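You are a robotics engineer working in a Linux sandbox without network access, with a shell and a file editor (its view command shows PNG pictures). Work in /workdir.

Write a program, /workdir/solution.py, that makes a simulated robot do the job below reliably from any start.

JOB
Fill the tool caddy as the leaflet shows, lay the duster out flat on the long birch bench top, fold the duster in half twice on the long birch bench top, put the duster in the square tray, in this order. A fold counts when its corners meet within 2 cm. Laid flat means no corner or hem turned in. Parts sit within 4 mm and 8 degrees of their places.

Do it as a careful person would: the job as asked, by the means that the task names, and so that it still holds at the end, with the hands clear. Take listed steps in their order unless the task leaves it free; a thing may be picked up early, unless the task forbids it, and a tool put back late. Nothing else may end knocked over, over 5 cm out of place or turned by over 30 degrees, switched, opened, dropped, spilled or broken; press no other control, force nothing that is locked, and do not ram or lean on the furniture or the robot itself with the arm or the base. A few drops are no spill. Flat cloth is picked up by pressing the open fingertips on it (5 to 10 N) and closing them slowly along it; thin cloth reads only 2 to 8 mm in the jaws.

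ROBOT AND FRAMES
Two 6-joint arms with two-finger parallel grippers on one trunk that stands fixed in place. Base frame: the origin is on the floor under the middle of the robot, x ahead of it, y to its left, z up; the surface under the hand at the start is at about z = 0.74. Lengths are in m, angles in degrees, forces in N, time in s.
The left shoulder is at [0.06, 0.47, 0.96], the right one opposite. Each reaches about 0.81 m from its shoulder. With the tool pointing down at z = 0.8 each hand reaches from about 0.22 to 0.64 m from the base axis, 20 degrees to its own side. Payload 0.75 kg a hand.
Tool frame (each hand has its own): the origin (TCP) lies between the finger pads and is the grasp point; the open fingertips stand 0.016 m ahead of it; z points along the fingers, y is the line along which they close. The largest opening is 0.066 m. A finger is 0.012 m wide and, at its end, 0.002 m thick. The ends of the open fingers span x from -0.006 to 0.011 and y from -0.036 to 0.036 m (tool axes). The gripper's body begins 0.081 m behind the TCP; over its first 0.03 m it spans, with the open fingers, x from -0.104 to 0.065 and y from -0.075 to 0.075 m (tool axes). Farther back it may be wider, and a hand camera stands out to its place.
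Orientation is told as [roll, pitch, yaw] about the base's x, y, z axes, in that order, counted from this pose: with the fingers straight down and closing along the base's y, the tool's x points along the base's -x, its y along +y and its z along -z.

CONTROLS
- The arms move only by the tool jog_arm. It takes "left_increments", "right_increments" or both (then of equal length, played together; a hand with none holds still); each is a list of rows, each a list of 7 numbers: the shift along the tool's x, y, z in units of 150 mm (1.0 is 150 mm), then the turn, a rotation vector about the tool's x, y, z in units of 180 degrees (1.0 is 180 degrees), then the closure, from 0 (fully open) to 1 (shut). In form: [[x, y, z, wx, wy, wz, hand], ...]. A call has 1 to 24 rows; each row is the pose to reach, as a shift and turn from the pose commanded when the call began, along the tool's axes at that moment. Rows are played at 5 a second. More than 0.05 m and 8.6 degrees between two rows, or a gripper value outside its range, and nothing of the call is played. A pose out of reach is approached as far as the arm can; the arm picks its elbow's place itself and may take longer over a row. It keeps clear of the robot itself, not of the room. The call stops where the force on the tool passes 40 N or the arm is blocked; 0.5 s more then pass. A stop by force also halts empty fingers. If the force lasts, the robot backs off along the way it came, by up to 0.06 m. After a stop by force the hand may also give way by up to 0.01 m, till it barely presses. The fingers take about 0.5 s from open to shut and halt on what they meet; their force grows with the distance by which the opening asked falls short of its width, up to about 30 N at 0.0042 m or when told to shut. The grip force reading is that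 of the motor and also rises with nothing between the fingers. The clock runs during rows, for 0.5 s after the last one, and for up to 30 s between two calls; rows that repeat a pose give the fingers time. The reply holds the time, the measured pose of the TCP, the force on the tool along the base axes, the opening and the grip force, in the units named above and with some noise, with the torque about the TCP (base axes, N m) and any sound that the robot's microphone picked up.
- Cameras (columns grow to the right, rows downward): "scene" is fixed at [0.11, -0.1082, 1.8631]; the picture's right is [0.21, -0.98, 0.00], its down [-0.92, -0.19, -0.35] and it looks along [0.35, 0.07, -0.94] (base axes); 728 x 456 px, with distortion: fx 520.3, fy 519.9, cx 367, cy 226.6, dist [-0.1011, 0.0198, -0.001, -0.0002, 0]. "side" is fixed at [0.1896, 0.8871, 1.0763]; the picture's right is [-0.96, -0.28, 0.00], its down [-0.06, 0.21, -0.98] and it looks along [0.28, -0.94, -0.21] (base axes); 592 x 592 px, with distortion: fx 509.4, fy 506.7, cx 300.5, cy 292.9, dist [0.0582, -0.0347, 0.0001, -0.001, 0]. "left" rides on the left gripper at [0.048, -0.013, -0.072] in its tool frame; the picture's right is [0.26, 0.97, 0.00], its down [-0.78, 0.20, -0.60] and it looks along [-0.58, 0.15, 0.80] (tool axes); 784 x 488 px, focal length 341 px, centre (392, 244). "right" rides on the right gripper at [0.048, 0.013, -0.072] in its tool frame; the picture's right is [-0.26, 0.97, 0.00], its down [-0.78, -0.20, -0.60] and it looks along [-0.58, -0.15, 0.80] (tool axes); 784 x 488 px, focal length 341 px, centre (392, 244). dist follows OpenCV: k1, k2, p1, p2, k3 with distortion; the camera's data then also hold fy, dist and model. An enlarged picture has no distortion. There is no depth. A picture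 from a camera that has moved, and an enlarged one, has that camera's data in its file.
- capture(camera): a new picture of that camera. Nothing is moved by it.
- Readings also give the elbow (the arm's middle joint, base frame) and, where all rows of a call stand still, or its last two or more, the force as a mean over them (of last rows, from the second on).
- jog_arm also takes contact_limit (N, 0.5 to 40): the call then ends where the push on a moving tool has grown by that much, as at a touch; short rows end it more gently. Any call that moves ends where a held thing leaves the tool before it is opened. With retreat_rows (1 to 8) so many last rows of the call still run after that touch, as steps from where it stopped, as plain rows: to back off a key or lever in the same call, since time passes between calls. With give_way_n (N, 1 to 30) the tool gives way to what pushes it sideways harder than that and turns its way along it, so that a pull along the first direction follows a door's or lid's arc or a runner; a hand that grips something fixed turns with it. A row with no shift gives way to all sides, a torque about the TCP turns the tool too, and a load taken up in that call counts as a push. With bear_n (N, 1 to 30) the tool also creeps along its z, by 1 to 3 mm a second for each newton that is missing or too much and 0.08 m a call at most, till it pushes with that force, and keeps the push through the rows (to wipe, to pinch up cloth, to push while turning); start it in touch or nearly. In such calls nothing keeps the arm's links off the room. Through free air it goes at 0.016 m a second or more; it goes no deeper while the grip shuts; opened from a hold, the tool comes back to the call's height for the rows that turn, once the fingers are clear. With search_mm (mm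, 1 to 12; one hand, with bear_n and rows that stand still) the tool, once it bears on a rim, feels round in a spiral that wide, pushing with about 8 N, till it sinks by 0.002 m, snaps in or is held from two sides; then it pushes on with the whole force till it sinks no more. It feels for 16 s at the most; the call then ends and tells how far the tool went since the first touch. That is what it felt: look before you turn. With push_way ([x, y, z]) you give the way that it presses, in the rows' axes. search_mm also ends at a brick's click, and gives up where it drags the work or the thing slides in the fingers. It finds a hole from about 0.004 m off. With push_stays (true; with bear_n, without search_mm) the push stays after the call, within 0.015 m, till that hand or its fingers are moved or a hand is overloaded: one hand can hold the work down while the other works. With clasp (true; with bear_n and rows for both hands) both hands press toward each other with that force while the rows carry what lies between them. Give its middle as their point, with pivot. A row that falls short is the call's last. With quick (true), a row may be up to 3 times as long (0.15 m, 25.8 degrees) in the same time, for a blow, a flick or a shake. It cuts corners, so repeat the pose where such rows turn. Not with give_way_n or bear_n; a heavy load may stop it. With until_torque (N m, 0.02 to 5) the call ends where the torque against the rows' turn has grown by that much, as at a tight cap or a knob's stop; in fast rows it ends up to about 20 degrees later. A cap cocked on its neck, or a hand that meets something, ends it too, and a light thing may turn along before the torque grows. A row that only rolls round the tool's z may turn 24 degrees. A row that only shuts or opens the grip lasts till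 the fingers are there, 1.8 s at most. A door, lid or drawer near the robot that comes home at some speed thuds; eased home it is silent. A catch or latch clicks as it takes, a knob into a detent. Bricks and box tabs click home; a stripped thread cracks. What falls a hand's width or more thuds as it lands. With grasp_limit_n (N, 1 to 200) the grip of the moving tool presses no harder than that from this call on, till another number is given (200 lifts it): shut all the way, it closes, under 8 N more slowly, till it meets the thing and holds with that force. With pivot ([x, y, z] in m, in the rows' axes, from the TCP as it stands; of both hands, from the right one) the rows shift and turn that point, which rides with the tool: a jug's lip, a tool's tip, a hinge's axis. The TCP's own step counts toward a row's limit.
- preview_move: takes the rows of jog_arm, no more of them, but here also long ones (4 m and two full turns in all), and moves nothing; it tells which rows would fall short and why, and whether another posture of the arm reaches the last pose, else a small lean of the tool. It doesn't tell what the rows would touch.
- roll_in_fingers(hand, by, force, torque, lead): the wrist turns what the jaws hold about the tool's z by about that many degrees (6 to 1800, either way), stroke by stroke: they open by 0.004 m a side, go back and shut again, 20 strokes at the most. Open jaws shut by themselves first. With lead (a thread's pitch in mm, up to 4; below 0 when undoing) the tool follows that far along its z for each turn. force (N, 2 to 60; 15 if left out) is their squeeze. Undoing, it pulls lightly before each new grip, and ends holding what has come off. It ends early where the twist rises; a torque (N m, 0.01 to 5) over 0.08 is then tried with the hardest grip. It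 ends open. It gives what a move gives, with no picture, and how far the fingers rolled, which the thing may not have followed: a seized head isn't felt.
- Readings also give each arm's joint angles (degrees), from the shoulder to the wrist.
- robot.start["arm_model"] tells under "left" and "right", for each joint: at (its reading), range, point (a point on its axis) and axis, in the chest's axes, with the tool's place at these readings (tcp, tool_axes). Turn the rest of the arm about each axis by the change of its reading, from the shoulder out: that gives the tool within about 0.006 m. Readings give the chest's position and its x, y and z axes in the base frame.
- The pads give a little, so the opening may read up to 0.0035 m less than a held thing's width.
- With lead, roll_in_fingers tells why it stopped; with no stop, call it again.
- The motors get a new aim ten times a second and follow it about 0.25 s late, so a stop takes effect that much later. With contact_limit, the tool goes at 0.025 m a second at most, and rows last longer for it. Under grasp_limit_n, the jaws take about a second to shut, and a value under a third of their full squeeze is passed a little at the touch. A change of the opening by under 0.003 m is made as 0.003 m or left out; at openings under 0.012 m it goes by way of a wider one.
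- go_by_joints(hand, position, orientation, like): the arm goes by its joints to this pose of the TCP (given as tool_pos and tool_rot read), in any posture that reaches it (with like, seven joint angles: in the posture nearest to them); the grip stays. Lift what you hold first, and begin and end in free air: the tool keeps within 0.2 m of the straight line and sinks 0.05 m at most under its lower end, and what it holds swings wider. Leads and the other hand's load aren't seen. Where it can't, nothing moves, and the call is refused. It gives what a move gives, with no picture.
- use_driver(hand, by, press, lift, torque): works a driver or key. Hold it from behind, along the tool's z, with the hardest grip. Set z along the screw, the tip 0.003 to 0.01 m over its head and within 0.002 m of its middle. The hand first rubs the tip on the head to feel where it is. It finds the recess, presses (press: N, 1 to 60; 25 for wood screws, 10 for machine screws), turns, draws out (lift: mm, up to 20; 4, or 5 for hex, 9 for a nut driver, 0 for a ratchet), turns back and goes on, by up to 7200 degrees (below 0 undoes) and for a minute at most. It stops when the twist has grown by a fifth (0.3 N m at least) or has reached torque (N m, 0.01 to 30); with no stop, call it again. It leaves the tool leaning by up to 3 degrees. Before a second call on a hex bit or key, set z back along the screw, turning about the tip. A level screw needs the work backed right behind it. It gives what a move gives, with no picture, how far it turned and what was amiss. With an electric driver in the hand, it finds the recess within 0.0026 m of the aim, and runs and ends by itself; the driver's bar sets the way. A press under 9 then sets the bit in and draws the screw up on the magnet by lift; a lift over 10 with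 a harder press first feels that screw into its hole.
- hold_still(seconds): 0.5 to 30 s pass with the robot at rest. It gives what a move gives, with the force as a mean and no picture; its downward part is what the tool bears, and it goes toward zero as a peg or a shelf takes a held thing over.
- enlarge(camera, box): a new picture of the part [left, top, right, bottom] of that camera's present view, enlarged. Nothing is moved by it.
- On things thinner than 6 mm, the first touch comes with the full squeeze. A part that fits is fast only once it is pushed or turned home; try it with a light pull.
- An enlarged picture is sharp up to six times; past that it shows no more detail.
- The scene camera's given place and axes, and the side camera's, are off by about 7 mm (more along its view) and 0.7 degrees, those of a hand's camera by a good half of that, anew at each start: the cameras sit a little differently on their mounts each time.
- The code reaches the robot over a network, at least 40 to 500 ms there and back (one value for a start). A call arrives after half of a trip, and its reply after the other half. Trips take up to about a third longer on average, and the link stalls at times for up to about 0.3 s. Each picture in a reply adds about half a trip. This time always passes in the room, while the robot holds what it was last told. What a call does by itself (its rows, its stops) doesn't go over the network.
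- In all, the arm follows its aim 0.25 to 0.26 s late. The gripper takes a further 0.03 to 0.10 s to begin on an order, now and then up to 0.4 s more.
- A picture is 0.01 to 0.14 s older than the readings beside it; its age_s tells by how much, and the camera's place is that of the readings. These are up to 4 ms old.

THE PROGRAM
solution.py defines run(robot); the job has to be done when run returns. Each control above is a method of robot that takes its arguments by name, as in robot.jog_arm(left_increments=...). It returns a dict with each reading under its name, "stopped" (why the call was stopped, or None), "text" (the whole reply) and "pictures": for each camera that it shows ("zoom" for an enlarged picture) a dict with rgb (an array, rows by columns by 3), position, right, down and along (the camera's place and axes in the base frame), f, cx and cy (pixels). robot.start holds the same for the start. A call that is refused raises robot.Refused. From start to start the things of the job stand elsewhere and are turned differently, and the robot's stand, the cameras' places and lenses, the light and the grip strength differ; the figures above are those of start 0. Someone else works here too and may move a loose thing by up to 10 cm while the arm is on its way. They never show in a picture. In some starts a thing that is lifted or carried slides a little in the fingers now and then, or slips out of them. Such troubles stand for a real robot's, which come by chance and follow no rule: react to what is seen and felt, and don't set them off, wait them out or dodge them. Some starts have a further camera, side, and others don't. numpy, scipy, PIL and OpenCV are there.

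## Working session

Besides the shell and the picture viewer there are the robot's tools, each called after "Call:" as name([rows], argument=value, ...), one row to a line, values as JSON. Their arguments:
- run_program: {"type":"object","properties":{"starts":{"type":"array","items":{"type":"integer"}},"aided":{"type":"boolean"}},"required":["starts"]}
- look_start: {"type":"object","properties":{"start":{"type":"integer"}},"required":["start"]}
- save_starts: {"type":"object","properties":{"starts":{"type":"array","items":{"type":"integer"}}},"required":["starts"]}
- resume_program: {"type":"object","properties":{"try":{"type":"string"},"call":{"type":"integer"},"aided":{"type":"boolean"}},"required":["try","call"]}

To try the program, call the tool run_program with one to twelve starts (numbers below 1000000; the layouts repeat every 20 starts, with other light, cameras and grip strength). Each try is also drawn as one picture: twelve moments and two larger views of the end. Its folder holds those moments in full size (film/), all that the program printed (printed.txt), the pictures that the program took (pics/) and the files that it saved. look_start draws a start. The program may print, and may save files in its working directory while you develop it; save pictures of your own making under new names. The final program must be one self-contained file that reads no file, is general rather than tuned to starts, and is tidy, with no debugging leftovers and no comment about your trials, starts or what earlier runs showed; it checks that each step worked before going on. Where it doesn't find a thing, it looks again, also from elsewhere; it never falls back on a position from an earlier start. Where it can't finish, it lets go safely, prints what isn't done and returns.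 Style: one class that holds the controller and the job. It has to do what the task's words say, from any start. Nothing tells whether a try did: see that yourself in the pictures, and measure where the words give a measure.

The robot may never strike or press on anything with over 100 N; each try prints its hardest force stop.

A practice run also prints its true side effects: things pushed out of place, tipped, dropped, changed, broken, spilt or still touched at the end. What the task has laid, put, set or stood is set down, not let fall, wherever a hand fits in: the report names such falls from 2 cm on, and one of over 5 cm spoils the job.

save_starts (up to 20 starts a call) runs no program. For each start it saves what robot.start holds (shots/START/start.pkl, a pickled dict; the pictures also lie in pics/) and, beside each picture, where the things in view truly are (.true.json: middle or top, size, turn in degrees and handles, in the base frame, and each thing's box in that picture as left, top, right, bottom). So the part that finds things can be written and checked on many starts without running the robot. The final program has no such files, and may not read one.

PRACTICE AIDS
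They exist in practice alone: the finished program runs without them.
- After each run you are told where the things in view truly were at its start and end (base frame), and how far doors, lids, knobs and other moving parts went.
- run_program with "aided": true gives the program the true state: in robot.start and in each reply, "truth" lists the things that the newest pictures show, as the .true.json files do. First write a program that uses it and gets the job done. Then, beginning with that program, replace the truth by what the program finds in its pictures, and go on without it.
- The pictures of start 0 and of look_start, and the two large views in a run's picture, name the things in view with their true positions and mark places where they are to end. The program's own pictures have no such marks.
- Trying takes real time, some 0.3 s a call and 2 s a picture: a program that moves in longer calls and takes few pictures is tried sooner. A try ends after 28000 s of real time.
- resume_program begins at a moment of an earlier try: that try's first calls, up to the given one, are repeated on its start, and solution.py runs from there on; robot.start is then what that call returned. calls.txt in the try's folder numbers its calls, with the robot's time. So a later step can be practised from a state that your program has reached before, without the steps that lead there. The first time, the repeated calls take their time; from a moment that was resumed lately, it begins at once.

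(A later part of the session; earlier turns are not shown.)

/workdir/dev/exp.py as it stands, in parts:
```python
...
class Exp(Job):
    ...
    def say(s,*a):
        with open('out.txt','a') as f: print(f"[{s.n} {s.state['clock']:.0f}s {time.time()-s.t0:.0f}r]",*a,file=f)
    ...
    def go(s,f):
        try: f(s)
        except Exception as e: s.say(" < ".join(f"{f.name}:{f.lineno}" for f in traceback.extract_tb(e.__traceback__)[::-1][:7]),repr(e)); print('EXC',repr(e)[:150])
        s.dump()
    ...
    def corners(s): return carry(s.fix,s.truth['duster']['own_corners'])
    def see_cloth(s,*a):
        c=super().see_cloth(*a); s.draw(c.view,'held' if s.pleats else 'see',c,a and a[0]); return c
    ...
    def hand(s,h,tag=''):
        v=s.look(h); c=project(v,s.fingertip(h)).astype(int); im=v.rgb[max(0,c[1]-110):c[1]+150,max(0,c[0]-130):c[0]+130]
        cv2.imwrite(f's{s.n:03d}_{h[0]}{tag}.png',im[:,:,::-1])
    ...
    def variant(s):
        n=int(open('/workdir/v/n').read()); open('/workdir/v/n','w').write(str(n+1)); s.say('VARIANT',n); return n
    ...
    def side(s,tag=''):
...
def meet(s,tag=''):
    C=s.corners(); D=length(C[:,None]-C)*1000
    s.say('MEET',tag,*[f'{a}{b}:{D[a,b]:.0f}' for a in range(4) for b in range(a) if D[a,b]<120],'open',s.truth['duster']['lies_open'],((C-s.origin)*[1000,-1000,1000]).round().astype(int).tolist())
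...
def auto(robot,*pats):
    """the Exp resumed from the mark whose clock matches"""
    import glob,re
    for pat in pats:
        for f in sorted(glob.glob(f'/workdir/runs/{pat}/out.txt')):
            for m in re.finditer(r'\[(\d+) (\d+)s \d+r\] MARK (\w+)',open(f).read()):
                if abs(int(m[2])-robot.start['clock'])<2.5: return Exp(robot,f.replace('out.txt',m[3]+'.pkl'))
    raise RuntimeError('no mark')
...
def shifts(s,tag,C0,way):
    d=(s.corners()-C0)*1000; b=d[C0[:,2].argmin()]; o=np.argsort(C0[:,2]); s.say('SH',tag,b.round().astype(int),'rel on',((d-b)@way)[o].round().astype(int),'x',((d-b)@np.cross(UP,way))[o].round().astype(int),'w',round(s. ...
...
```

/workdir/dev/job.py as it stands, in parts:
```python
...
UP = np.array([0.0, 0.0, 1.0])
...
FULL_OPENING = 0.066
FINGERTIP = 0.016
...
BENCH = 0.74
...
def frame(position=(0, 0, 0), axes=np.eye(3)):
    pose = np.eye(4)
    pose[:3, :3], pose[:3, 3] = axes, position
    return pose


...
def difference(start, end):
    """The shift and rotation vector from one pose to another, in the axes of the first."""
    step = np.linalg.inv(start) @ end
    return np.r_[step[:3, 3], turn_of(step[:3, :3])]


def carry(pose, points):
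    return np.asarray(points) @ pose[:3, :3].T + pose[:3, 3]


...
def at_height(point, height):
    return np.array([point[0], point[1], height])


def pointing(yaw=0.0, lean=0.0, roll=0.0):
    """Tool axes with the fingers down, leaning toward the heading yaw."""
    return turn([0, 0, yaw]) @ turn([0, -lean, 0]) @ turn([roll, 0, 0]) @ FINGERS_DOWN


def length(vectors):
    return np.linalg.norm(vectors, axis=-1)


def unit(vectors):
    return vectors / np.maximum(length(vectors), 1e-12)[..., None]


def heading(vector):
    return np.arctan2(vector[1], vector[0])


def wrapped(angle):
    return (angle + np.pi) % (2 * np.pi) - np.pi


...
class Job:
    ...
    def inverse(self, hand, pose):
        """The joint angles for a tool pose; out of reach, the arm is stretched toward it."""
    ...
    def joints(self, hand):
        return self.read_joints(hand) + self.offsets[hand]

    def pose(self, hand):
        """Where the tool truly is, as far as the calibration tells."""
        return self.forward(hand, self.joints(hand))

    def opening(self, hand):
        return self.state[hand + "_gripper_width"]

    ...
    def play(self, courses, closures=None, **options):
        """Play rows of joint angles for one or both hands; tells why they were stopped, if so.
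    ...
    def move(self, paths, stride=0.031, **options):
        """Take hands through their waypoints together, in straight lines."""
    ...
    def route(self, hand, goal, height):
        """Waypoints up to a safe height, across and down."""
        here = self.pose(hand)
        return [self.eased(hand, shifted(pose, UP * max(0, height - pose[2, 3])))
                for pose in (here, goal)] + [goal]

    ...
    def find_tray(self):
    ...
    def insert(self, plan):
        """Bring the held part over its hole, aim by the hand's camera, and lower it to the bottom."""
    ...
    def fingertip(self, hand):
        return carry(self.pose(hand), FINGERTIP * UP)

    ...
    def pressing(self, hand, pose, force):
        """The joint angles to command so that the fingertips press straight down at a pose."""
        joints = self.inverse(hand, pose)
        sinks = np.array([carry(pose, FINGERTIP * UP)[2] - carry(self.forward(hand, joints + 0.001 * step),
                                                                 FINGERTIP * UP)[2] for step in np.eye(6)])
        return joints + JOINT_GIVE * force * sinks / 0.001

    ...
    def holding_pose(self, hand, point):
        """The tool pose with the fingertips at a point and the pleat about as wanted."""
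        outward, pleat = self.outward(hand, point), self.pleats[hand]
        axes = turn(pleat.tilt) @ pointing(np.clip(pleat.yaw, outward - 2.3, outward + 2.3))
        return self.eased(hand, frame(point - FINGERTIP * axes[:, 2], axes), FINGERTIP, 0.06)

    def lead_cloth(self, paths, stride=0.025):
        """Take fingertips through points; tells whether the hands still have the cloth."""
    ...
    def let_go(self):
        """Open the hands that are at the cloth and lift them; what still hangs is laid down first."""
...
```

```bash
cd /workdir; cat parts/20_camera.py parts/30_parts.py
```

```text
    # ---- Cameras and calibration ----

    def view(self, camera, picture):
        """A picture together with the calibrated pose of its camera."""
        left, _, right = np.linalg.svd(np.c_[picture["right"], picture["down"], picture["along"]])
        view = Record(camera=camera, rgb=picture["rgb"], shades=shades(picture["rgb"]) - self.casts[camera],
                      blurred={},
                      given=frame(picture["position"], left @ right), bend=picture.get("dist"),
                      focal=np.array([picture["f"], picture.get("fy", picture["f"])]),
                      centre=np.array([picture["cx"], picture["cy"]]),
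                      joints=self.read_joints(camera) if camera in HANDS else None)
        if camera in HANDS:
            view.on_tool = np.linalg.inv(self.forward(camera, view.joints)) @ view.given
        view.pose = self.camera_pose(view)
        return view

    def camera_pose(self, view):
        mount = nudge(self.mounts[view.camera])
        if view.camera in HANDS:
            tool = self.forward(view.camera, view.joints + self.offsets[view.camera])
            return tool @ view.on_tool @ mount
        given = (self.scene or view).given
        return given @ mount @ np.linalg.inv(given) @ view.given

    def look(self, hand):
        return self.view(hand, self.call("capture", camera=hand)["pictures"][hand])

    def look_down(self, low, high):
        """An enlarged scene picture of the bench between two corners."""
        corners = [(x, y, z) for x in (low[0], high[0]) for y in (low[1], high[1])
                   for z in (BENCH, BENCH + 0.09)]
        size = self.scene.rgb.shape[1::-1]
        pixels = np.clip(project(self.scene, corners, self.camera_pose(self.scene)), 0, size)
        box = np.r_[pixels.min(0), pixels.max(0)].astype(int).tolist()
        return self.view("scene", self.call("enlarge", camera="scene", box=box)["pictures"]["zoom"])

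    def search_caddy(self, view, low, high, yaws, leeway):
        """Seek the pattern of rings and dark holes on the level of the caddy's top.

        Tells how well it matches, the caddy's pose, and where each ring was seen.
        """
        cell = 0.0015
        grid = ground(low, high, CADDY_TOP, cell)
        plan = sample(view.shades, project(view, grid))
        plan = np.where(np.isnan(plan), np.float32([*WOOD, 5.0]), plan)
        dark = cv2.filter2D(plan[..., 2], -1, annulus(0.020, 0.024, cell) - annulus(0, 0.009, cell))
        marks = {name: 0.15 * np.clip(dark, 0, 0.8) for name in HOLES}
        for name, (radius, tint) in RINGS.items():
            tinted = plan[..., :2] @ np.float32(np.array(tint) / np.dot(tint, tint))
            ridge = annulus(radius - 0.0015, radius + 0.0015, cell)
            sides = (annulus(radius + 0.004, radius + 0.007, cell), annulus(0, radius - 0.004, cell))
            marks[name] = marks[name] + np.minimum(*[cv2.filter2D(tinted, -1, ridge - side)
                                                     for side in sides]).clip(0, 0.3)
        width = 2 * round(leeway / cell) + 1
        spread = {name: cv2.dilate(mark, np.ones((width, width))) + 0.1 * mark
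                  for name, mark in marks.items()}
        best = (-1.0, None)
        for yaw in yaws:
            steps = {name: np.round(turn([0, 0, yaw])[:2, :2] @ hole / cell).astype(int)
                     for name, hole in HOLES.items()}
            total = sum(np.roll(spread[name], -step, (0, 1)) for name, step in steps.items())
            if total.max() > best[0]:
                middle = np.unravel_index(total.argmax(), total.shape)
                best = (total.max(), frame(grid[middle], turn([0, 0, yaw])))
        seen = {}
        for name in RINGS:
            near = length(grid - self.hole(name, best[1])) < 1.5 * leeway + 0.002
            if near.any() and marks[name][near].max() > 0.15:
                seen[name] = grid[near][marks[name][near].argmax()]
        return best[0], best[1], seen

    def hole(self, name, caddy=None):
        return carry(self.caddy if caddy is None else caddy, (*HOLES[name], 0))

    def fit_rings(self, view, rough=None, doubt=(0.03, 0.1)):
        """Where the caddy's rings say that the camera is; None if too little of them shows."""
        spokes = np.tile(circle(36), (len(RINGS), 1)) @ self.caddy[:3, :3].T
        points = np.concatenate([self.hole(name) + radius * spokes[:36]
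                                 for name, (radius, _) in RINGS.items()])
        tints = np.repeat([tint for _, tint in RINGS.values()], 36, 0)
        rows = np.arange(len(points))
        change = np.zeros(6)
        if rough:
            middles = np.array([self.hole(name) for name in rough])
            pixels = project(view, list(rough.values()))
            change = least_squares(lambda six: np.r_[
                (project(view, middles, view.pose @ nudge(six)) - pixels).ravel(),
                six[:3] / 0.008, six[3:] / 0.05], change, loss="soft_l1", f_scale=2).x
        for span in (0.005, 0.004, 0.003, 0.003):
            pose = view.pose @ nudge(change)
            radii = np.r_[np.linspace(-span, span, 25), span + 0.0005, span + 0.001]
            pixels = project(view, points[:, None] + radii[:, None] * spokes[:, None], pose)
            colours = sample(view.shades, pixels)[..., :2]
            wood = colours[:, 24:].mean(1)
            colours = np.nan_to_num(colours[:, :25] - wood[:, None])
            share = (colours * tints[:, None]).sum(-1) / (tints ** 2).sum(-1)[:, None]
            peak = share.max(1)
            ridge = np.clip(share - 0.5 * peak[:, None], 0, None)
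            stray = length(colours[rows, share.argmax(1)] - peak[:, None] * tints)
            good = ((peak > 0.25) & (stray < 0.35 * peak + 0.05) & (ridge[:, 0] + ridge[:, -1] == 0)
                    & (length(wood - WOOD) < 0.33) & (length(np.ptp(pixels, axis=1)) > 3))
            if good.sum() < (24 if doubt[0] > 0.01 else 9):
                return None
            found = (ridge[good, :, None] * pixels[good, :25]).sum(1) / ridge[good].sum(1)[:, None]
            along = (project(view, points + 0.001 * np.cross(UP, spokes), pose)
                     - project(view, points, pose))[good]
            across = unit(along[:, ::-1] * [-1, 1])
            fit = least_squares(lambda six: np.r_[
                ((project(view, points[good], view.pose @ nudge(six)) - found) * across).sum(1),
                0.3 * six / np.repeat(doubt, 3)], change, loss="soft_l1", f_scale=0.3)
            change = fit.x
        if np.median(np.abs(fit.fun)) > 0.6:
            return None
        return Record(view=view, rings=good.reshape(len(RINGS), -1).sum(1),
                      pose=np.linalg.inv(self.caddy) @ view.pose @ nudge(change),
                      spread=0.09 * np.linalg.inv(fit.jac.T @ fit.jac))

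    def adjust(self):
        """Fit joint offsets, camera mounts and the caddy's place to all sightings of its rings."""
        play = np.diag(np.repeat([0.0007, 0.002], 3) ** 2)
        weights = [np.linalg.cholesky(np.linalg.inv(
            seen.spread + play * (1 if seen.view.camera in HANDS else 0.01))).T
            for seen in self.sightings]
        doubt = np.r_[np.tile(DEGREE * np.array([1.2, 1.2, 1.2, 3, 3, 3]), 2),
                      np.tile(np.repeat([0.003, 0.005], 3), 2),
                      [0.006, 0.006, 0.01, 0.01, 0.01, 0.01], [1, 1, 1]]

        def misses(values):
            self.offsets = dict(zip(HANDS, values[:12].reshape(2, 6)))
            self.mounts = dict(zip(HANDS + ("scene",), values[12:30].reshape(3, 6)))
            self.caddy = frame(at_height(values[30:], CADDY_TOP), turn(values[32] * UP))
            return np.concatenate([values / doubt] + [
                weight @ difference(self.caddy @ seen.pose, self.camera_pose(seen.view))
                for seen, weight in zip(self.sightings, weights)])

        values = np.concatenate([*self.offsets.values(), *self.mounts.values(),
                                 self.caddy[:2, 3], [heading(self.caddy[:, 0])]])
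        fit = least_squares(misses, values, loss="soft_l1", f_scale=2, x_scale=np.minimum(doubt, 0.02),
                            ftol=1e-4)
        return misses(fit.x)[len(doubt):].reshape(-1, 6)

    def find_caddy(self):
        """Find the caddy in the scene camera's picture, and tell what was seen of its rings."""
        low, high = (0.2, -0.6), (0.72, 0.6)
        for _ in range(3):
            view = self.look_down(low, high)
            _, caddy, _ = self.search_caddy(view, low, high, np.arange(0, 360, 4) * DEGREE, 0.002)
            near = caddy[:2, 3] - 0.12, caddy[:2, 3] + 0.12
            view = self.look_down(*near)
            _, self.caddy, rough = self.search_caddy(
                view, *near, heading(caddy[:, 0]) + np.arange(-6, 7) * DEGREE, 0.002)
            seen = self.fit_rings(view, rough)
            if seen and (seen.rings > 8).sum() >= 3:
                return seen
        raise RuntimeError("the caddy was not found")

    def follow_caddy(self):
        """Look whether the caddy still stands where it did, and find it anew if not; tells if it had moved."""
        before, seated = self.caddy, list(filter(self.seated, PARTS))
        seen = self.fit_rings(self.look_down(before[:2, 3] - 0.12, before[:2, 3] + 0.12), doubt=(0.02, 0.02))
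        if not seen or (seen.rings > 8).sum() < 3:
            seen = self.find_caddy()
        caddy, eye = seen.view.pose @ np.linalg.inv(seen.pose), seen.view.pose[:3, 3]
        sight = caddy[:3, 3] - eye
        caddy = frame(eye + sight * (CADDY_TOP - eye[2]) / sight[2], turn(heading(caddy[:, 0]) * UP))
        moved = max(length(self.hole(name, caddy) - self.hole(name, before)) for name in HOLES)
        self.say('caddy', round(moved * 1000, 1), seen.rings)
        self.caddy = caddy if moved > 0.003 else before
        if moved > 0.003:
            self.parts.update({name: self.seat(name) for name in seated})
            self.find_board()
        return moved > 0.003

    def balance(self, view):
        """Take the colour cast out of a camera's pictures, going by the grey board."""
        points = carry(self.board, ground(-0.45 * BOARD, 0.45 * BOARD, 0, 0.005))
        colours = sample(view.shades, project(view, points)).reshape(-1, 3)
        grey = colours[(length(colours[:, :2] - GREY) < 0.2) & (colours[:, 2] > 4.5), :2]
        if len(grey) > 100:
            self.casts[view.camera][:2] += np.median(grey, 0) - GREY

    def find_rectangle(self, view, low, high, size, height, yaws):
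        """The pose of a grey or bluish rectangle on the wooden bench; None if there is none."""
        cell = 0.0025
        grid = ground(low, high, height, cell)
        colours = sample(view.shades, project(view, grid))
        bluish = colours[..., 1] - colours[..., 0]
        bluish = np.nan_to_num(np.clip((bluish - np.nanpercentile(bluish, 35) - 0.25) / 0.1, -1, 1))
        offsets = np.moveaxis(np.mgrid[-85:86, -85:86], 0, -1) * cell
        best = (0.9, None)
        for yaw in yaws:
            out = (np.abs(offsets @ turn(yaw * UP)[:2, :2]) - size[:2] / 2).max(-1)
            inner, outer = (out < 0) & (out > -0.012), (out > 0) & (out < 0.012)
            scores = cv2.filter2D(bluish, -1, np.float32(inner / inner.sum() - outer / outer.sum()),
                                  borderType=cv2.BORDER_CONSTANT)
            if scores.max() > best[0]:
                best = (scores.max(), frame(grid.reshape(-1, 3)[scores.argmax()], turn(yaw * UP)))
        return best[1]

    def find_board(self):
        low, high = self.caddy[:2, 3] - 0.33, self.caddy[:2, 3] + (0.2, 0.33)
        for _ in range(3):
            view = self.look_down(low, high)
            self.board = self.find_rectangle(view, low, high, BOARD - 0.01, BOARD_TOP,
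                                             heading(self.caddy[:, 0]) + np.arange(-12, 13) * DEGREE)
            if self.board is not None:
                return self.balance(view)
        raise RuntimeError("the caddy's board was not found")

    def find_tray(self):
        low, high = (0.15, -0.85), (0.75, self.board[1, 3] - 0.15)
        self.park(*HANDS)
        for _ in range(3):
            self.tray = self.find_rectangle(self.look_down(low, high), low, high, TRAY, BENCH + 0.02,
                                            np.arange(-45, 45, 1.5) * DEGREE)
            if self.tray is not None:
                return
        raise RuntimeError("the tray was not found")

    def viewpoint(self, hand, target, axes, distance):
        """The tool pose with these axes from which its camera sees a target above the fingers."""
        sight = unit(np.array([-0.27, -0.12 * SIDE[hand], 0.95]))
        return frame(target - axes @ (distance * sight + HAND_CAMERA), axes)

    def calibration_poses(self, hand, count):
        """Poses that see the caddy steeply from within reach and differ as much as they can."""
        middle = self.caddy[:3, 3]
        poses = [self.viewpoint(hand, middle, pointing(*DEGREE * np.array(angles)), distance)
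                 for *angles, distance in product(SIDE[hand] * np.arange(-40, 121, 20),
                                                  range(-9, 45, 6), (-18, 0, 18), (0.21, 0.25, 0.3))]
        poses = [pose for pose in poses if pose[2, 3] > 0.895 and self.slack(hand, pose) > 0.03
                 and carry(pose, (-0.12, 0, -0.11))[0] < middle[0] + 0.16]
        slants = np.arccos([unit(carry(pose, HAND_CAMERA) - middle)[2] for pose in poses])
        poses = [pose for pose, slant in zip(poses, slants)
                 if slant < max(40 * DEGREE, slants.min() + 14 * DEGREE)]
        joints = np.array([self.inverse(hand, pose) for pose in poses]) * [2, 2, 1, 2, 2, 0.7]
        chosen = [length(joints - joints.mean(0)).argmin()]
        while len(chosen) < min(count, len(poses)):
            chosen.append(length(joints[:, None] - joints[chosen]).min(1).argmax())
        chosen[1:7] = sorted(chosen[1:7], key=lambda index: joints[index, 5])
        return [poses[index] for index in chosen]

    def calibrate(self, hand):
        """Learn the arm's joint offsets and its camera's mount by looking at the caddy."""
        count = 0
        for pose in self.calibration_poses(hand, 16):
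            self.move({hand: self.route(hand, pose, 0.9)})
            view = self.look(hand)
            seen = self.fit_rings(view) if count > 2 else None
            if not seen:
                middle = self.caddy[:2, 3]
                yaws = heading(self.caddy[:, 0]) + np.arange(-12, 13, 2) * DEGREE
                *_, rough = self.search_caddy(view, middle - 0.16, middle + 0.16, yaws, 0.005)
                seen = self.fit_rings(view, rough) if len(rough) >= 3 else None
            if seen and (seen.rings > 8).sum() >= 3:
                self.sightings.append(seen)
                self.adjust()
                count += 1
                if count == 1:
                    self.balance(view)
            if count == 7:
                break
        if count < 3:
            raise RuntimeError(f"the {hand} hand's camera did not see the caddy")

    def prepare(self):
        """Calibrate arms and cameras on the caddy, once more if it was moved meanwhile."""
        for left in (2, 1, 0):
            self.park(*HANDS)
            self.sightings = [self.find_caddy()]
            self.adjust()
            self.find_board()
            try:
                for hand in HANDS:
                    self.calibrate(hand)
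                    self.park(hand)
            except RuntimeError:
                if not left:
                    raise
                continue
            if not self.follow_caddy():
                break
        self.find_board()
        self.find_tray()

    # ---- Seeing the parts ----

    def match(self, view, name, poses, blur):
        """For each pose, how well the part's silhouette and colour changes lie on edges of a picture."""
        if blur not in view.blurred:
            view.blurred[blur] = cv2.GaussianBlur(view.shades, (0, 0), 0.7 * blur)
        shape = self.shapes[name]
        eyes = np.einsum("ki,kij->kj", view.pose[:3, 3] - poses[:, :3, 3], poses[:, :3, :3])
        front = eyes @ shape.normals.T > (shape.middles * shape.normals).sum(1)
        which, border = np.nonzero(front[:, shape.own] & np.where(front[:, shape.beyond], shape.differ,
                                                                 shape.convex))
        points = shape.ends[border] @ poses[which, :3, :3].transpose(0, 2, 1) + poses[which, None, :3, 3]
        sunk = points[:, 0, 2] < self.floor(poses[:, :3, 3])[which] - 0.004
        ends = project(view, points)
        along = ends[:, 1] - ends[:, 0]
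        inward = unit(along[:, ::-1] * [1, -1])
        inner, outer, deep, beyond = (
            sample(image, ends.mean(1) + way * inward) for image, way in (
                (view.blurred[blur], blur), (view.blurred[blur], -blur),
                (view.shades, blur + 2), (view.shades, -blur - 2)))
        contrast = np.nan_to_num(length((inner - outer) * [1, 1, 0.6]))
        materials = shape.materials[border]
        fits = (0.15 + 0.85 * likeness(deep, materials)) * (1 - 0.6 * likeness(beyond, materials))
        aslant = np.minimum(length(unit(eyes)[:, :2]) / 0.45, 1) ** 2
        weights = length(along) * np.where(shape.differ[border], aslant[which] + 0.01, 1) * ~sunk
        return (np.bincount(which, weights * fits * contrast / (contrast + 0.15), len(poses))
                / (np.bincount(which, weights, len(poses)) + 1e-6))

    def refine(self, view, name, pose, pivot, doubt, rounds):
        """Improve a part's pose by a random search within six doubts, told in the frame `pivot`."""
        scale = view.focal[0] / length(view.pose[:3, 3] - pose[:3, 3])
        inside = np.linalg.inv(pivot) @ pose
        best, spread = np.zeros(6), np.eye(6)
        for left in range(rounds - 1, -1, -1):
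            blur = int(np.clip(scale * max(doubt[:3]) * (left / rounds) ** 2, 1, 10))
            trials = self.chance.multivariate_normal(best, spread, 64)
            poses = pivot @ np.array([nudge(trial * doubt) for trial in trials]) @ inside
            scores = self.match(view, name, poses, blur) - 0.002 * length(trials) ** 2
            steps = trials[np.argsort(-scores)[:10]] - best
            best, spread = best + steps.mean(0), 0.3 * spread + 0.07 * steps.T @ steps
        pose = pivot @ nudge(best * doubt) @ inside
        return Record(pose=pose, score=self.match(view, name, pose[None], 2)[0])

    def refine_resting(self, view, name, pose, shift, rounds=9):
        """Improve the pose of a part that can only slide and turn on what it rests on."""
        angle = 0.09 if name == "dropper" or pose[2, 2] < 0.7 else 0.0
        return self.refine(view, name, pose, frame(carry(pose, 0.03 * UP)),
                           np.array([shift, shift, 0.0003, 0, 0, angle]), rounds)

    def locate(self, view, name, low, high, lying):
        """The best place for a standing or a lying part between two corners of a picture."""
        shape, dropper = self.shapes[name], name == "dropper"
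        mark, material = (0.04, "teal") if name == "punch" else (0.06, name.split()[0])
        spots = ground(low, high, 0, 0.003).reshape(-1, 3)
        spots[:, 2] = self.floor(spots) + (shape.radius if lying else mark)
        fits = likeness(sample(view.shades, project(view, spots)), MATERIALS["white" if dropper else material])
        spots = spots[np.argsort(-fits)[:np.clip((fits > 0.4).sum(), 5, 2500)]]
        poses = np.array([frame(spot - mark * axes[:, 2], axes) for axes in [
            turn(yaw * DEGREE * UP) @ turn([0, -np.pi / 2 * lying, 0])
            for yaw in (range(0, 360, 15) if lying else range(0, 90, 15) if dropper else [0])]
            for spot in spots])
        blur = int(np.clip(0.0025 * view.focal[0] / length(view.pose[:3, 3] - spots[0]), 2, 10))
        scores = np.concatenate([self.match(view, name, poses[first:first + 1000], blur)
                                 for first in range(0, len(poses), 1000)])
        found = []
        for _ in range(3):
            pose = poses[scores.argmax()]
            found.append(self.refine_resting(view, name, pose, 0.002))
            scores[length(poses[:, :3, 3] - pose[:3, 3]) < 0.015] = 0
        return max(found, key=lambda seen: seen.score)

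    def seat(self, name):
        return frame(self.hole(name) - HOLE_DEPTH * UP, self.caddy[:3, :3])

    def seated(self, name):
        return name in self.parts and length(self.parts[name][:3, 3] - self.seat(name)[:3, 3]) < 0.006

    def find_part(self, view, name, low, high):
        """The part's pose: where it was last seen if it is still there, else wherever it shows best."""
        found = []
        if name in self.parts:
            pose = self.seat(name) if self.seated(name) else self.parts[name]
            found.append(self.refine_resting(view, name, pose, 0.002))
            found[0].score += 0.12
        if not found or found[0].score < 0.5:
            found += [self.locate(view, name, low, high, lying) for lying in (False, True)]
        best = max(found, key=lambda seen: seen.score)
        return best.pose if best.score > 0.27 else None

    def survey(self):
        """Find the parts and the duster in the scene camera's picture, looking farther for lost ones."""
        self.park(*HANDS)
        self.follow_caddy()
        lost = list(PARTS)
        for reach in ((0.19, 0.25), (0.25, 0.45), (0.3, 0.8)):
            low, high = self.board[:2, 3] - reach, self.board[:2, 3] + reach
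            view = self.look_down(low, high)
            for name in list(lost):
                pose = self.find_part(view, name, low, high)
                if pose is not None:
                    self.parts[name] = pose
                    lost.remove(name)
            if not lost:
                break
        self.parts = {name: pose for name, pose in self.parts.items() if name not in lost}
```

```bash
cd /workdir; cat parts/40_caddy.py; cat dev/off.py; cat runs/049_start65/solution.py; cat v/n
```

```text
    # ---- Filling the caddy ----

    def floor(self, points):
        """The height of the caddy, the board or the bench under points."""
        return np.select([(np.abs(carry(np.linalg.inv(pose), points)[..., :2]) < size[:2] / 2).all(-1)
                          for pose, size in ((self.caddy, CADDY), (self.board, BOARD + 0.01))],
                         [CADDY_TOP, BOARD_TOP], BENCH)

    def gripper(self, width):
        """Points on the outside of the gripper, in the tool's frame."""
        fingers = [(x, side * (width / 2 + out), FINGERTIP - back)
                   for back in np.linspace(0, 0.07, 9) for side in (-1, 1)
                   for x in np.linspace(-0.004 - 0.35 * back, 0.007 + 0.3 * back, 3)
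                   for out in (0, 0.001 + 0.36 * back)]
        rail = product((-0.024, 0.034), np.linspace(-0.08, 0.08, 9), (-0.068, -0.1))
        camera = product((0.04, 0.07), (-0.027, 0, 0.027), (-0.066, -0.098))
        motor = product((-0.12, -0.09, -0.06), (-0.025, 0, 0.025), (-0.09, -0.14))
        wrist = [0.055 * spoke - back * UP for spoke in circle(8) for back in (0.15, 0.24)]
        return np.array([*fingers, *rail, *camera, *motor, *wrist])

    def clearance(self, points, name=None):
        """How far sets of points stay from all that stands on the bench but the named part."""
        caddy, board, tray = (carry(np.linalg.inv(pose), points) for pose in (self.caddy, self.board, self.tray))
        heights = points[..., 2]
        gaps = [np.maximum((np.abs(caddy[..., :2]) - CADDY[:2] / 2).max(-1), heights - CADDY_TOP + 0.003),
                np.maximum((np.abs(board[..., :2]) - BOARD[:2] / 2).max(-1), heights - BOARD_TOP + 0.003),
                np.maximum(np.abs(np.abs(tray[..., :2]).max(-1) - 0.111) - 0.005, heights - BENCH - TRAY[2]),
                heights - BENCH + 0.012, 0.165 - caddy[..., 0],
                np.maximum(points[..., 0] - STAND[0], heights - STAND[1])]
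        for other, pose in self.parts.items():
            for height, radius, material in PARTS[other] * (other != name):
                middle = carry(pose, height * UP)
                gaps.append(np.maximum(
                    length(points[..., :2] - middle[:2]) - radius * (1.3 if material == "cream" else 1),
                    points[..., 2] - middle[2] - radius * length(pose[2, :2])))
        return np.min(gaps, axis=(0, -1))

    def best_stance(self, hand, name, poses, width):
        """Of some tool poses, the one that is most easily reached from above, and its cost."""
        easy = [(min(self.slack(hand, pose, shifted(pose, 0.07 * UP)), 0.25), pose) for pose in poses]
        easy = [(slack, pose) for slack, pose in easy if slack > 0.0]
        if not easy:
            return np.inf, None
        points = self.gripper(width)
        room = self.clearance(np.array([carry(pose, points) for _, pose in easy]), name)
        costs = [np.inf if gap < 0.001 else 4 * max(0.0, 1 - gap / 0.014) ** 2 + 2 * (1 - slack / 0.25) ** 2
                 + 0.1 * self.inverse(hand, pose)[5] ** 2 for gap, (slack, pose) in zip(room, easy)]
        return min(costs), easy[np.argmin(costs)][1]

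    def plan_transfer(self, name, goals, leans):
        """The best hand and grip for taking a part from where it is to one of some poses."""
        part, radius = self.parts[name], self.shapes[name].radius
        spins = [spin(angle * DEGREE) for angle in range(0, 360, 90 if name == "dropper" else 15)]
        lying = part[2, 2] < 0.7
        plans = []
        for hand, lean in product(HANDS, np.array(leans) * DEGREE):
            grip = frame(GRIP_HEIGHT * UP, pointing(0, lean))
            if lying:
                spare = radius - 0.005 - FINGERTIP * abs(np.sin(lean))
                grip = shifted(grip, [np.sign(lean) * min(0, spare), 0, -0.004])
            starts = [part @ turned @ grip for turned in ([spin(0), spin(np.pi)] if lying else spins)]
            cost, start = self.best_stance(hand, name, starts, 2 * radius + 0.016)
            if cost < np.inf:
                ends = [goal @ turned @ grip for goal in goals for turned in spins]
                more, end = self.best_stance(hand, name, ends, 2 * radius + 0.012)
                if end is not None:
                    plans.append(Record(cost=cost + more + 5 * (abs(lean) - 0.17) ** 2, hand=hand, name=name,
                                        start=start, goal=end @ np.linalg.inv(start) @ part,
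                                        width=2 * radius))
        return min((plan for plan in plans if plan.cost < np.inf), key=lambda plan: plan.cost, default=None)

    def free_spots(self, name):
        """Places on the board where a part can be stood clear of the others."""
        spots = carry(self.board, ground((-0.125, -0.1), (0.02, 0.101), 0, 0.04).reshape(-1, 3))
        room = self.clearance((spots + 0.012 * UP)[:, None], name)
        return [frame(spot) for spot in spots[room > 0.0175]]

    def holds(self, plan):
        return abs(self.opening(plan.hand) + 0.001 - plan.width) < 0.004

    def pick(self, plan):
        """Look at the part from just above, and take it if it is still as planned."""
        hand, name, part = plan.hand, plan.name, self.parts[plan.name]
        self.closure[hand] = 1 - (plan.width + 0.016) / FULL_OPENING
        over = shifted(plan.start, UP * (0.035 + (self.shapes[name].height - GRIP_HEIGHT) * part[2, 2]))
        if self.travel({hand: self.eased(hand, over)}, 0.9):
            return False
        seen = self.refine_resting(self.look(hand), name, part, 0.004, 14)
        self.say('hover', name, round(seen.score, 2), difference(part, seen.pose) * 1000)
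        if part[2, 2] < 0.7 and seen.score < 0.45:
            seen.pose = part  # The duster may hide a lying part from the hand's camera.
        elif seen.score < 0.28 or length(seen.pose[:3, 3] - part[:3, 3]) > 0.012:
            return False
        start = seen.pose @ np.linalg.inv(part) @ plan.start
        self.move({hand: [shifted(start, UP * (self.pose(hand)[2, 3] - start[2, 3] - 0.01)),
                          shifted(start, 0.02 * UP)]}, stride=0.012)
        if self.lower(hand, np.zeros(3), start[:3, 3], 0.0012, 0.004) > 0.008:
            return False
        plan.held = np.linalg.inv(self.pose(hand)) @ seen.pose
        plan.held[1, 3] -= carry(plan.held, GRIP_HEIGHT * UP)[1]
        self.set_opening([hand], 0, 3, grasp_limit_n=22)
        return self.holds(plan)

    def see_held(self, plan):
        """Measure how the part sits in the fingers; gives the picture, or None if it is not seen there."""
        view, tool = self.look(plan.hand), self.pose(plan.hand)
        doubt = np.array([0.002, 0.0008, 0.002, 0.015, 0.05, 0.015])
        seen = self.refine(view, plan.name, tool @ plan.held, tool, doubt, 24)
        held = np.linalg.inv(tool) @ seen.pose
        self.say('held', plan.name, round(seen.score, 2), difference(plan.held, held) * 1000)
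        if seen.score < 0.2:
            return None
        plan.held = held
        return view

    def tool_for(self, plan, height):
        """The tool pose that holds the part upright, so high over its goal."""
        return shifted(plan.goal, height * UP) @ np.linalg.inv(plan.held)

    def insert(self, plan):
        """Bring the held part over its hole, aim by the hand's camera, and lower it to the bottom."""
        hand, name = plan.hand, plan.name
        self.move({hand: self.route(hand, self.tool_for(plan, HOLE_DEPTH + 0.025), 0.9)}, stride=0.025)
        for _ in range(6):
            self.move({hand: self.tool_for(plan, HOLE_DEPTH + 0.012)}, stride=0.008)
            view = self.holds(plan) and self.see_held(plan)
            if not view:
                return False
            rings = self.fit_rings(view, doubt=(0.002, 0.004))
            seat = self.seat(name)[:3, 3]
            if rings:
                seat = carry(view.pose @ np.linalg.inv(self.caddy @ rings.pose), seat)
            self.say('rings', rings and rings.rings, (seat - self.seat(name)[:3, 3]) * 1000)
            plan.goal = frame(seat, plan.goal[:3, :3])
            miss = difference(plan.goal, self.pose(hand) @ plan.held)
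            self.check('over', plan)
            if length(miss[:2]) > 0.006 or length(miss[3:]) > 2.5 * DEGREE:
                continue
            left = self.lower(hand, plan.held[:3, 3], seat, 0.0006, HOLE_DEPTH)
            self.check(f'lowered {left * 1000:.1f}', plan)
            if left < 0.008:
                return True
            self.move({hand: shifted(self.pose(hand), UP * (HOLE_DEPTH + 0.008 - left))}, stride=0.008)
        return False

    def release(self, plan):
        self.set_opening([plan.hand], plan.width + 0.012, 3)
        self.move({plan.hand: self.eased(plan.hand, shifted(self.pose(plan.hand), 0.065 * UP))}, stride=0.015)

    def stand(self, plan):
        """Stand the held part upright at the plan's goal."""
        hand = plan.hand
        self.move({hand: self.route(hand, self.tool_for(plan, 0.025), 0.9)}, stride=0.025)
        if self.holds(plan):
            self.check('stand', plan)
            self.lower(hand, plan.held[:3, 3], plan.goal[:3, 3] - 0.003 * UP, 0.003)
            self.check('stood', plan)

    def fit_part(self, name):
        """One attempt to put a part in its hole, or else to stand it where it can be taken better."""
        plan = None
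        if self.parts[name][2, 2] > 0.7:
            plan = self.plan_transfer(name, [self.seat(name)], range(0, 33, 4))
        direct = plan is not None
        plan = plan or self.plan_transfer(name, self.free_spots(name), [-65, -55, -45, 0, 20, 45, 55, 65])
        self.say('plan', name, direct, plan and (plan.hand, round(plan.cost, 1)))
        if plan is None:
            return
        if self.pick(plan):
            if not direct:
                self.stand(plan)
            elif not self.insert(plan) and self.holds(plan):
                plan.goal = self.parts[name]
                self.stand(plan)
            self.parts[name] = plan.goal
        self.release(plan)

    def fill_caddy(self):
        attempts = dict.fromkeys(PARTS, 0)
        while True:
            self.survey()
            name = next((name for name in PARTS if not self.seated(name)), None)
            if name is None:
                return
            attempts[name] += 1
            if attempts[name] > 8:
                raise RuntimeError(f"the {name} " + ("did not go in" if name in self.parts else "was not found"))
            if name in self.parts:
                self.fit_part(name)
# offline helpers
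import sys; sys.path.insert(0,'/workdir/dev')
import json,glob,pickle,time,warnings
from job import *
from u import loadpic,save
np.set_printoptions(precision=1,suppress=True,linewidth=200)
def fake(k):
    st=pickle.load(open(f'/workdir/shots/{k}/start.pkl','rb'))
    return Job(Record(start=st,Refused=ValueError))
def truth(k): return json.load(open(f'/workdir/shots/{k}/pics/000_scene.true.json'))['things']
def thing(ts,name): return [t for t in ts if t['name']==name][0]
def runviews(run):
    """views of a run as Records (calibrated poses as they were), with truth"""
    log,views,keep=pickle.load(open(f'/workdir/runs/{run}/log.pkl','rb')); out=[]
    fs=[f for f in sorted(glob.glob(f'/workdir/runs/{run}/pics/*.png'),key=lambda f:int(f.split('/')[-1].split('_')[0])) if '/000_' not in f]
    vs=views[1:]; fs=fs[len(fs)-len(vs):]
    for e,f in zip(vs,fs):
        if e is None: continue
        n,d,tr,w=e
        v=Record(**d); v.rgb=cv2.imread(f)[:,:,::-1].copy(); v.shades=shades(v.rgb); v.n=n; v.blurred={}; v.truth=tr; v.width=w; v.file=f; out.append(v)
    return out,keep,log
import sys; sys.path.insert(0,'/workdir/dev')
from exp import *
def main(s):
    s.prep(); s.fill_caddy(); s.mark('caddy'); s.find_tray(); s.choose_ground()
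    for _ in range(2):
        c=s.flatten(); s.mark('flat')
        s.say('FOLDA'); s.fold_away(c); c=s.see_cloth()
        if c.share<.6: break
    s.mark('f1'); s.meet('f1'); s.detail(c,'f1')
    for _ in range(2):
        s.say('FOLDB'); s.fold_across(c); c=s.see_cloth()
        if c.share<.4: break
    s.mark('f2'); s.meet('f2'); s.detail(c,'f2')
    for _ in range(2):
        s.say('PUT'); s.put_away(c); c=s.see_cloth()
        if c.middle[1]<s.tray[1,3]+.1: break
    s.mark('end'); s.meet('end'); s.detail(c,'end'); s.survey()
def run(robot): Exp(robot).go(main)
1
```

Call:
resume_program(try="runs/045_start0", call=240, aided=true)

```text
start 0: the program ran to its end; ended at 657 s after 28 calls; force stops 0; side effects: none; picture: runs/053_start0/film.png
truly, at the start (base frame, m): parts tube middle [0.394, 0.044, 0.783], turned 16.0 degrees; parts tube middle [0.456, 0.061, 0.783], turned 40.0 degrees; parts tube middle [0.456, 0.205, 0.783], turned 17.0 degrees; parts tube middle [0.387, 0.169, 0.783], turned -112.0 degrees; gear oil dropper middle [0.342, 0.16, 0.789], turned -168.0 degrees; round pin punch middle [0.43, 0.13, 0.791], turned -90.0 degrees; duster middle [0.494, -0.188, 0.756], its own corners [[0.578, -0.139, 0.741], [0.59, -0.223, 0.748], [0.405, -0.196, 0.741], [0.432, -0.128, 0.741]], 27% lying open; long birch bench top top [0.67, -0.16, 0.74], turned -90.0 degrees; square tray top [0.413, -0.469, 0.744], turned -93.0 degrees; tool caddy middle [0.535, 0.13, 0.766], turned -90.0 degrees; caddy board middle [0.45, 0.13, 0.744], turned -90.0 degrees
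truly, at the end (base frame, m): parts tube middle [0.393, 0.045, 0.783], turned 15.0 degrees; parts tube middle [0.456, 0.061, 0.783], turned 43.0 degrees; parts tube middle [0.456, 0.206, 0.783], turned 17.0 degrees; parts tube middle [0.387, 0.17, 0.783], turned -112.0 degrees; gear oil dropper middle [0.342, 0.161, 0.789], turned -168.0 degrees; round pin punch middle [0.43, 0.131, 0.791], turned -90.0 degrees; duster middle [0.43, -0.092, 0.744], its own corners [[0.501, -0.028, 0.742], [0.491, -0.022, 0.752], [0.498, -0.015, 0.741], [0.489, -0.017, 0.75]], 26% lying open; long birch bench top top [0.67, -0.16, 0.74], turned -90.0 degrees; square tray top [0.413, -0.469, 0.744], turned -93.0 degrees; caddy board middle [0.45, 0.131, 0.744], turned -90.0 degrees; tool caddy middle [0.535, 0.13, 0.766], turned -90.0 degrees; square tray middle [0.413, -0.469, 0.752], turned -93.0 degrees; caddy leaflet middle [0.856, -0.034, 0.873], turned -97.0 degrees
```

```bash
cd /workdir; cut -c1-230 runs/053_start0/out.txt; ls runs/053_start0; cat strip.py; python strip.py runs/053_start0 4 400
```

```text
[240 593s 0r] VARIANT 1
[241 593s 1r] see 0.25 open 0.26 top 0.772 [[210, 20, 3], [199, 15, 12], [206, 8, 1], [198, 11, 10]] quad [[60, 8], [60, 158], [214, 158], [211, 8]] sides [150 154 150 151] gaps [16  3  4  6]
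[241 593s 1r] SH scoop 56
[244 604s 13r] SH scooped [10.3 23.6  0.8] [ 0 14  0] rel on [ 0  0  0 -1] x [0 0 0 0] w 66.0 0.1
[246 604s 16r] side sc [[210, 5, 4], [199, 0, 11], [207, -7, 1], [198, -4, 10]]
[247 604s 18r] sc None open 0.25 top 0.771 [[210, 5, 4], [199, -1, 11], [207, -7, 1], [198, -4, 10]]
[251 613s 27r] see 0.24 open 0.25 top 0.772 [[210, 4, 4], [200, -2, 12], [207, -8, 1], [198, -5, 10]] quad [[60, -9], [59, 140], [214, 140], [212, -9]] sides [149 155 149 152] gaps [15  4  4  6]
[251 613s 27r] SH free [ 1 16  0] rel on [0 0 0 0] x [ 0 -1 -1  0] w 66.0 0.0
[256 628s 48r] see 0.24 open 0.26 top 0.771 [[209, 17, 2], [199, 12, 12], [206, 4, 1], [197, 7, 10]] quad [[60, 4], [59, 153], [213, 153], [211, 4]] sides [149 154 149 151] gaps [14  3  4  6]
[256 628s 48r] SH scoop 50
[258 637s 59r] SH scooped [15.8 17.4  0.7] [-2 12  0] rel on [ 0 -1  0 -1] x [0 1 0 0] w 65.6 0.1
[260 637s 62r] side sc [[208, 2, 3], [197, -3, 11], [204, -10, 1], [195, -7, 10]]
[261 637s 63r] sc None open 0.25 top 0.771 [[208, 2, 3], [197, -3, 11], [204, -11, 1], [195, -8, 10]]
[265 646s 73r] see 0.24 open 0.26 top 0.771 [[208, 1, 3], [197, -3, 12], [204, -11, 1], [195, -8, 10]] quad [[56, -8], [60, 141], [214, 136], [209, -13]] sides [149 154 149 153] gaps [16  4  4  6]
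[265 646s 73r] SH free [-2 15  0] rel on [ 0 -1  0  0] x [0 1 0 0] w 66.0 0.1
calls.txt
film
film.png
log.pkl
out.txt
pics
printed.txt
s241_see.png
s245_rsc.png
s246_side_sc.png
s247_sc.png
s251_see.png
s256_see.png
s259_rsc.png
s260_side_sc.png
s261_sc.png
s265_see.png
solution.py
import sys,glob,cv2,numpy as np,os
# strip.py rundir cols size [pattern]: all sNNN pictures of a run, squeezed to size
d,cols,sz=sys.argv[1],int(sys.argv[2]),int(sys.argv[3]); pats=(sys.argv[4] if len(sys.argv)>4 else '').split(',')
os.path.exists("/workdir/v/a.png") and os.remove("/workdir/v/a.png")
fs=[f for r in d.split(',') for f in sorted(glob.glob(f'/workdir/runs/{r}/s[0-9]*.png'),key=lambda f:int(f.split('/s')[-1].split('_')[0])) if any(p in f.split('/')[-1] for p in pats)]
if len(sys.argv)>5: fs=fs[slice(*[int(x) if x else None for x in sys.argv[5].split(':')])]
M=np.zeros((-(-len(fs)//cols)*sz,cols*sz,3),np.uint8)
for i,f in enumerate(fs):
    im=cv2.imread(f); k=sz/max(im.shape); im=cv2.resize(im,None,fx=k,fy=k,interpolation=cv2.INTER_AREA)[:sz,:sz].copy()
    cv2.putText(im,f.split('start')[1].replace('/s',' ')[:-4],(3,13),0,.45,(0,0,0),1,cv2.LINE_AA); M[i//cols*sz:,i%cols*sz:][:im.shape[0],:im.shape[1]]=im
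cv2.imwrite('/workdir/v/a.png',M)Traceback (most recent call last):
  File "/workdir/strip.py", line 11, in <module>
    cv2.imwrite('/workdir/v/a.png',M)
    ~~~~~~~~~~~^^^^^^^^^^^^^^^^^^^^^^
cv2.error: OpenCV(4.12.0) /io/opencv/modules/imgcodecs/src/loadsave.cpp:1146: error: (-215:Assertion failed) !_img.empty() in function 'imwrite'
```

```bash
cd /workdir; python strip.py 053_start0 3 400 sc
```

```text
(no output)
```

View /workdir/v/a.png

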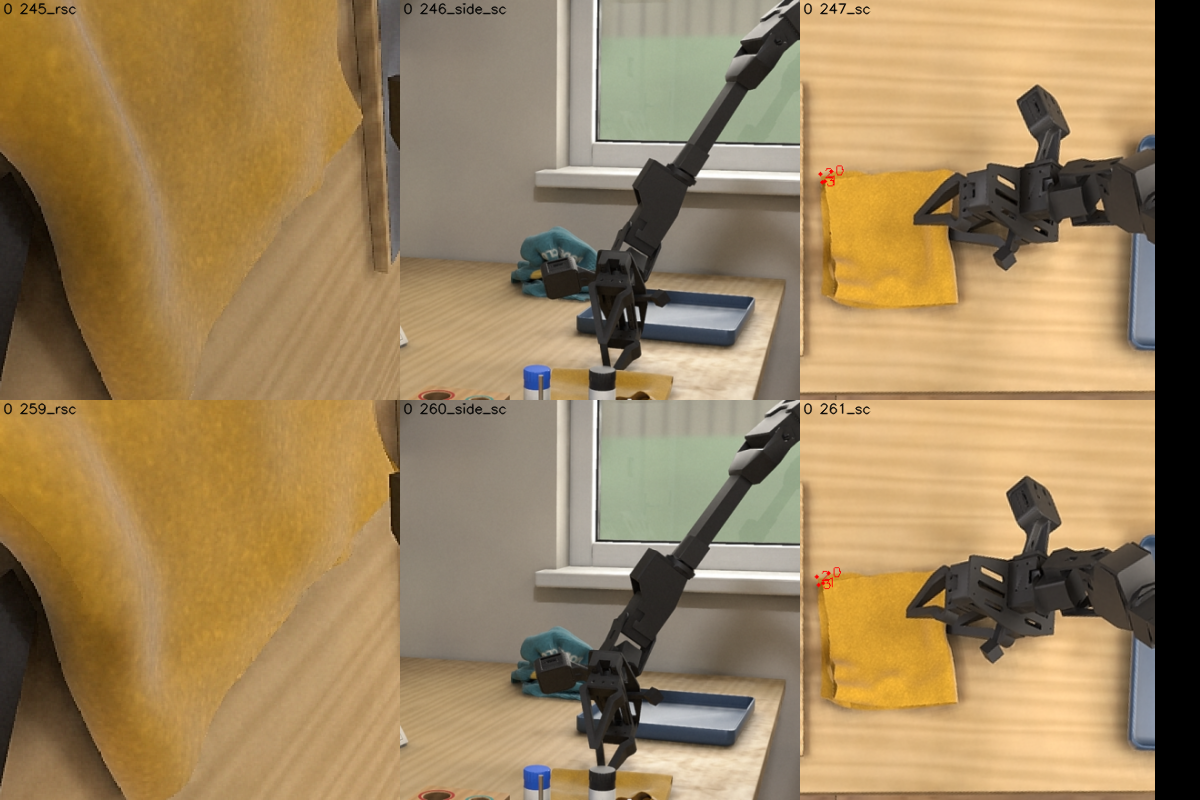

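```bash
cd /workdir; cat > solution.py <<'EOF'
import sys; sys.path.insert(0,'/workdir/dev')
from exp import *
def scoop(s,roll,roll2,w0,travel,rise,more=0.):
    s.find_tray()
    c=s.see_cloth(); C0=s.corners()
    on=unit(c.corners[1:3].mean(0)-c.corners[[0,3]].mean(0)); end=c.corners[1:3].mean(0); end=at_height(c.outline[length(c.outline-end-.006*on).argmin()],BENCH)
    yaw=heading(on)+np.pi/2
    def P(point,roll,w):
        A=pointing(yaw,0,np.radians(roll)); return frame(point-A@np.array([0,np.sign(-A[2,1])*(w/2+.001),FINGERTIP]),A)
    def low(): 
        A=s.pose('right'); return carry(A,[0,np.sign(-A[2,1])*(s.opening('right')/2+.001),FINGERTIP])
    s.say('SH scoop',roll,roll2,w0,travel,rise,more); s.closure['right']=1-w0/FULL_OPENING
    s.move({'right':s.route('right',P(end+.012*on+.05*UP,roll,w0),.87)+[P(end+.012*on+.012*UP,roll,w0)]})
    rows=[s.pressing('right',P(end+(.012-d)*on,roll,w0),1.5) for d in np.linspace(0,travel,12)]
    s.play({'right':[*np.linspace(s.joints('right'),rows[0],6)[1:],*rows,rows[-1]]})
    s.shifts(f'scooped {(low()-end)*1000}',C0,on); s.hand('right','sc')
    q=at_height(low(),BENCH); f=np.linspace(0,1,12)[1:]
    rows=[s.inverse('right',P(q+k*rise*UP-k*more*on,roll+(roll2-roll)*k,w0*(1-k))) for k in f]
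    s.play({'right':rows+rows[-1:]*2},{'right':np.r_[1-w0*(1-f)/FULL_OPENING,1,1]},grasp_limit_n=25)
    s.shifts(f'closed {(s.fingertip("right")-end)*1000}',C0,on); s.hand('right','cl')
    plan=Record(hand='right',yaw=yaw,tilt=np.radians(roll2)*np.cross(on,UP)*-1,trust=0); s.pleats={'right':plan}
    s.say('SH tilt check',np.degrees(difference(s.pose('right'),s.holding_pose('right',s.fingertip('right')))[3:]))
    way=-s.tray[:3,1]
    s.lead_cloth({"right": [s.fingertip("right") + 0.015 * on + 0.05 * UP]}, 0.02); s.shifts('lifted',C0,on); s.side('up')
    plan.yaw += wrapped(heading(way) - heading(on))
    s.lead_cloth({"right": [at_height(s.tray[:3, 3] + ahead * way, BENCH + height) for ahead, height in ((-0.15, 0.07), (-0.07, 0.07), (0.01, 0.055))]}, 0.02)
    s.shifts('over',C0,on); plan.tilt=plan.tilt*.3
    s.lead_cloth({"right": [at_height(s.tray[:3, 3] + .068 * way, BENCH + .02)]}, 0.02); s.shifts('down',C0,on)
    s.let_go(); c2=s.see_cloth(s.tray[:3,3]); s.shifts('free',C0,on); s.meet('end')
def main(s):
    s.sides=True
    k=s.variant()
    scoop(s,*[(52,30,.06,.05,.004),(45,20,.04,.05,.003,.005),(35,10,.03,.04,.002,.005)][k])
def run(robot): auto(robot,'045_*','046_*','037_*','036_*').go(main)
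EOF
echo 0 > v/n
```

```text
(no output)
```

Call:
resume_program(try="runs/045_start0", call=240, aided=true)

```text
start 0: the program ran to its end; ended at 624 s after 15 calls; force stops 0; side effects: none; picture: runs/054_start0/film.png
truly, at the start (base frame, m): parts tube middle [0.394, 0.044, 0.783], turned 16.0 degrees; parts tube middle [0.456, 0.061, 0.783], turned 40.0 degrees; parts tube middle [0.456, 0.205, 0.783], turned 17.0 degrees; parts tube middle [0.387, 0.169, 0.783], turned -112.0 degrees; gear oil dropper middle [0.342, 0.16, 0.789], turned -168.0 degrees; round pin punch middle [0.43, 0.13, 0.791], turned -90.0 degrees; duster middle [0.494, -0.188, 0.756], its own corners [[0.578, -0.139, 0.741], [0.59, -0.223, 0.748], [0.405, -0.196, 0.741], [0.432, -0.128, 0.741]], 27% lying open; long birch bench top top [0.67, -0.16, 0.74], turned -90.0 degrees; square tray top [0.413, -0.469, 0.744], turned -93.0 degrees; tool caddy middle [0.535, 0.13, 0.766], turned -90.0 degrees; caddy board middle [0.45, 0.13, 0.744], turned -90.0 degrees
truly, at the end (base frame, m): parts tube middle [0.393, 0.045, 0.783], turned 15.0 degrees; parts tube middle [0.456, 0.061, 0.783], turned 43.0 degrees; parts tube middle [0.456, 0.206, 0.783], turned 17.0 degrees; parts tube middle [0.387, 0.17, 0.783], turned -112.0 degrees; gear oil dropper middle [0.342, 0.161, 0.789], turned -168.0 degrees; round pin punch middle [0.43, 0.131, 0.791], turned -90.0 degrees; duster middle [0.411, -0.489, 0.749], its own corners [[0.485, -0.432, 0.749], [0.474, -0.428, 0.756], [0.481, -0.403, 0.745], [0.473, -0.423, 0.754]], 26% lying open; long birch bench top top [0.67, -0.16, 0.74], turned -90.0 degrees; square tray top [0.413, -0.469, 0.744], turned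 -93.0 degrees
```

```bash
cd /workdir; cut -c1-200 runs/054_start0/out.txt | grep -v " see "; python strip.py 054_start0 5 300
```

```text
[240 593s 0r] VARIANT 0
[242 593s 2r] SH scoop 52 30 0.06 0.05 0.004 0.0
[244 604s 16r] SH scooped [15.  19.9  0.6] [-1 12  0] rel on [ 0 -1  0 -1] x [ 0  0 -1  0] w 59.6 0.1
[246 607s 29r] SH closed [ 7.1 42.4 17.7] [ 0 13  0] rel on [0 0 0 1] x [ 0 -2 -2 -2] w 3.0 30.2
[247 607s 30r] SH tilt check [0.9 0.8 3.1]
[248 609s 36r] SH lifted [  0 -25   0] rel on [0 5 5 5] x [ 0 -1 -1 -1] w 3.0 29.1
[249 609s 37r] side up [[209, 50, 4], [198, 45, 8], [206, 33, 1], [197, 41, 10]]
[250 614s 55r] SH over [ -21 -331   21] rel on [ 0 10 11 12] x [0 0 0 0] w 2.8 29.7
[251 616s 64r] SH down [ -15 -375    4] rel on [ 0 17 18 19] x [0 0 0 0] w 3.0 29.8
[255 624s 78r] SH free [ -15 -374    4] rel on [ 0 17 18 19] x [0 0 0 0] w 24.0 0.0
[255 624s 78r] MEET end 10:14 20:30 21:28 30:16 31:5 32:23 open 0.26 [[195, 412, 9], [184, 408, 16], [191, 383, 5], [183, 403, 14]]
```

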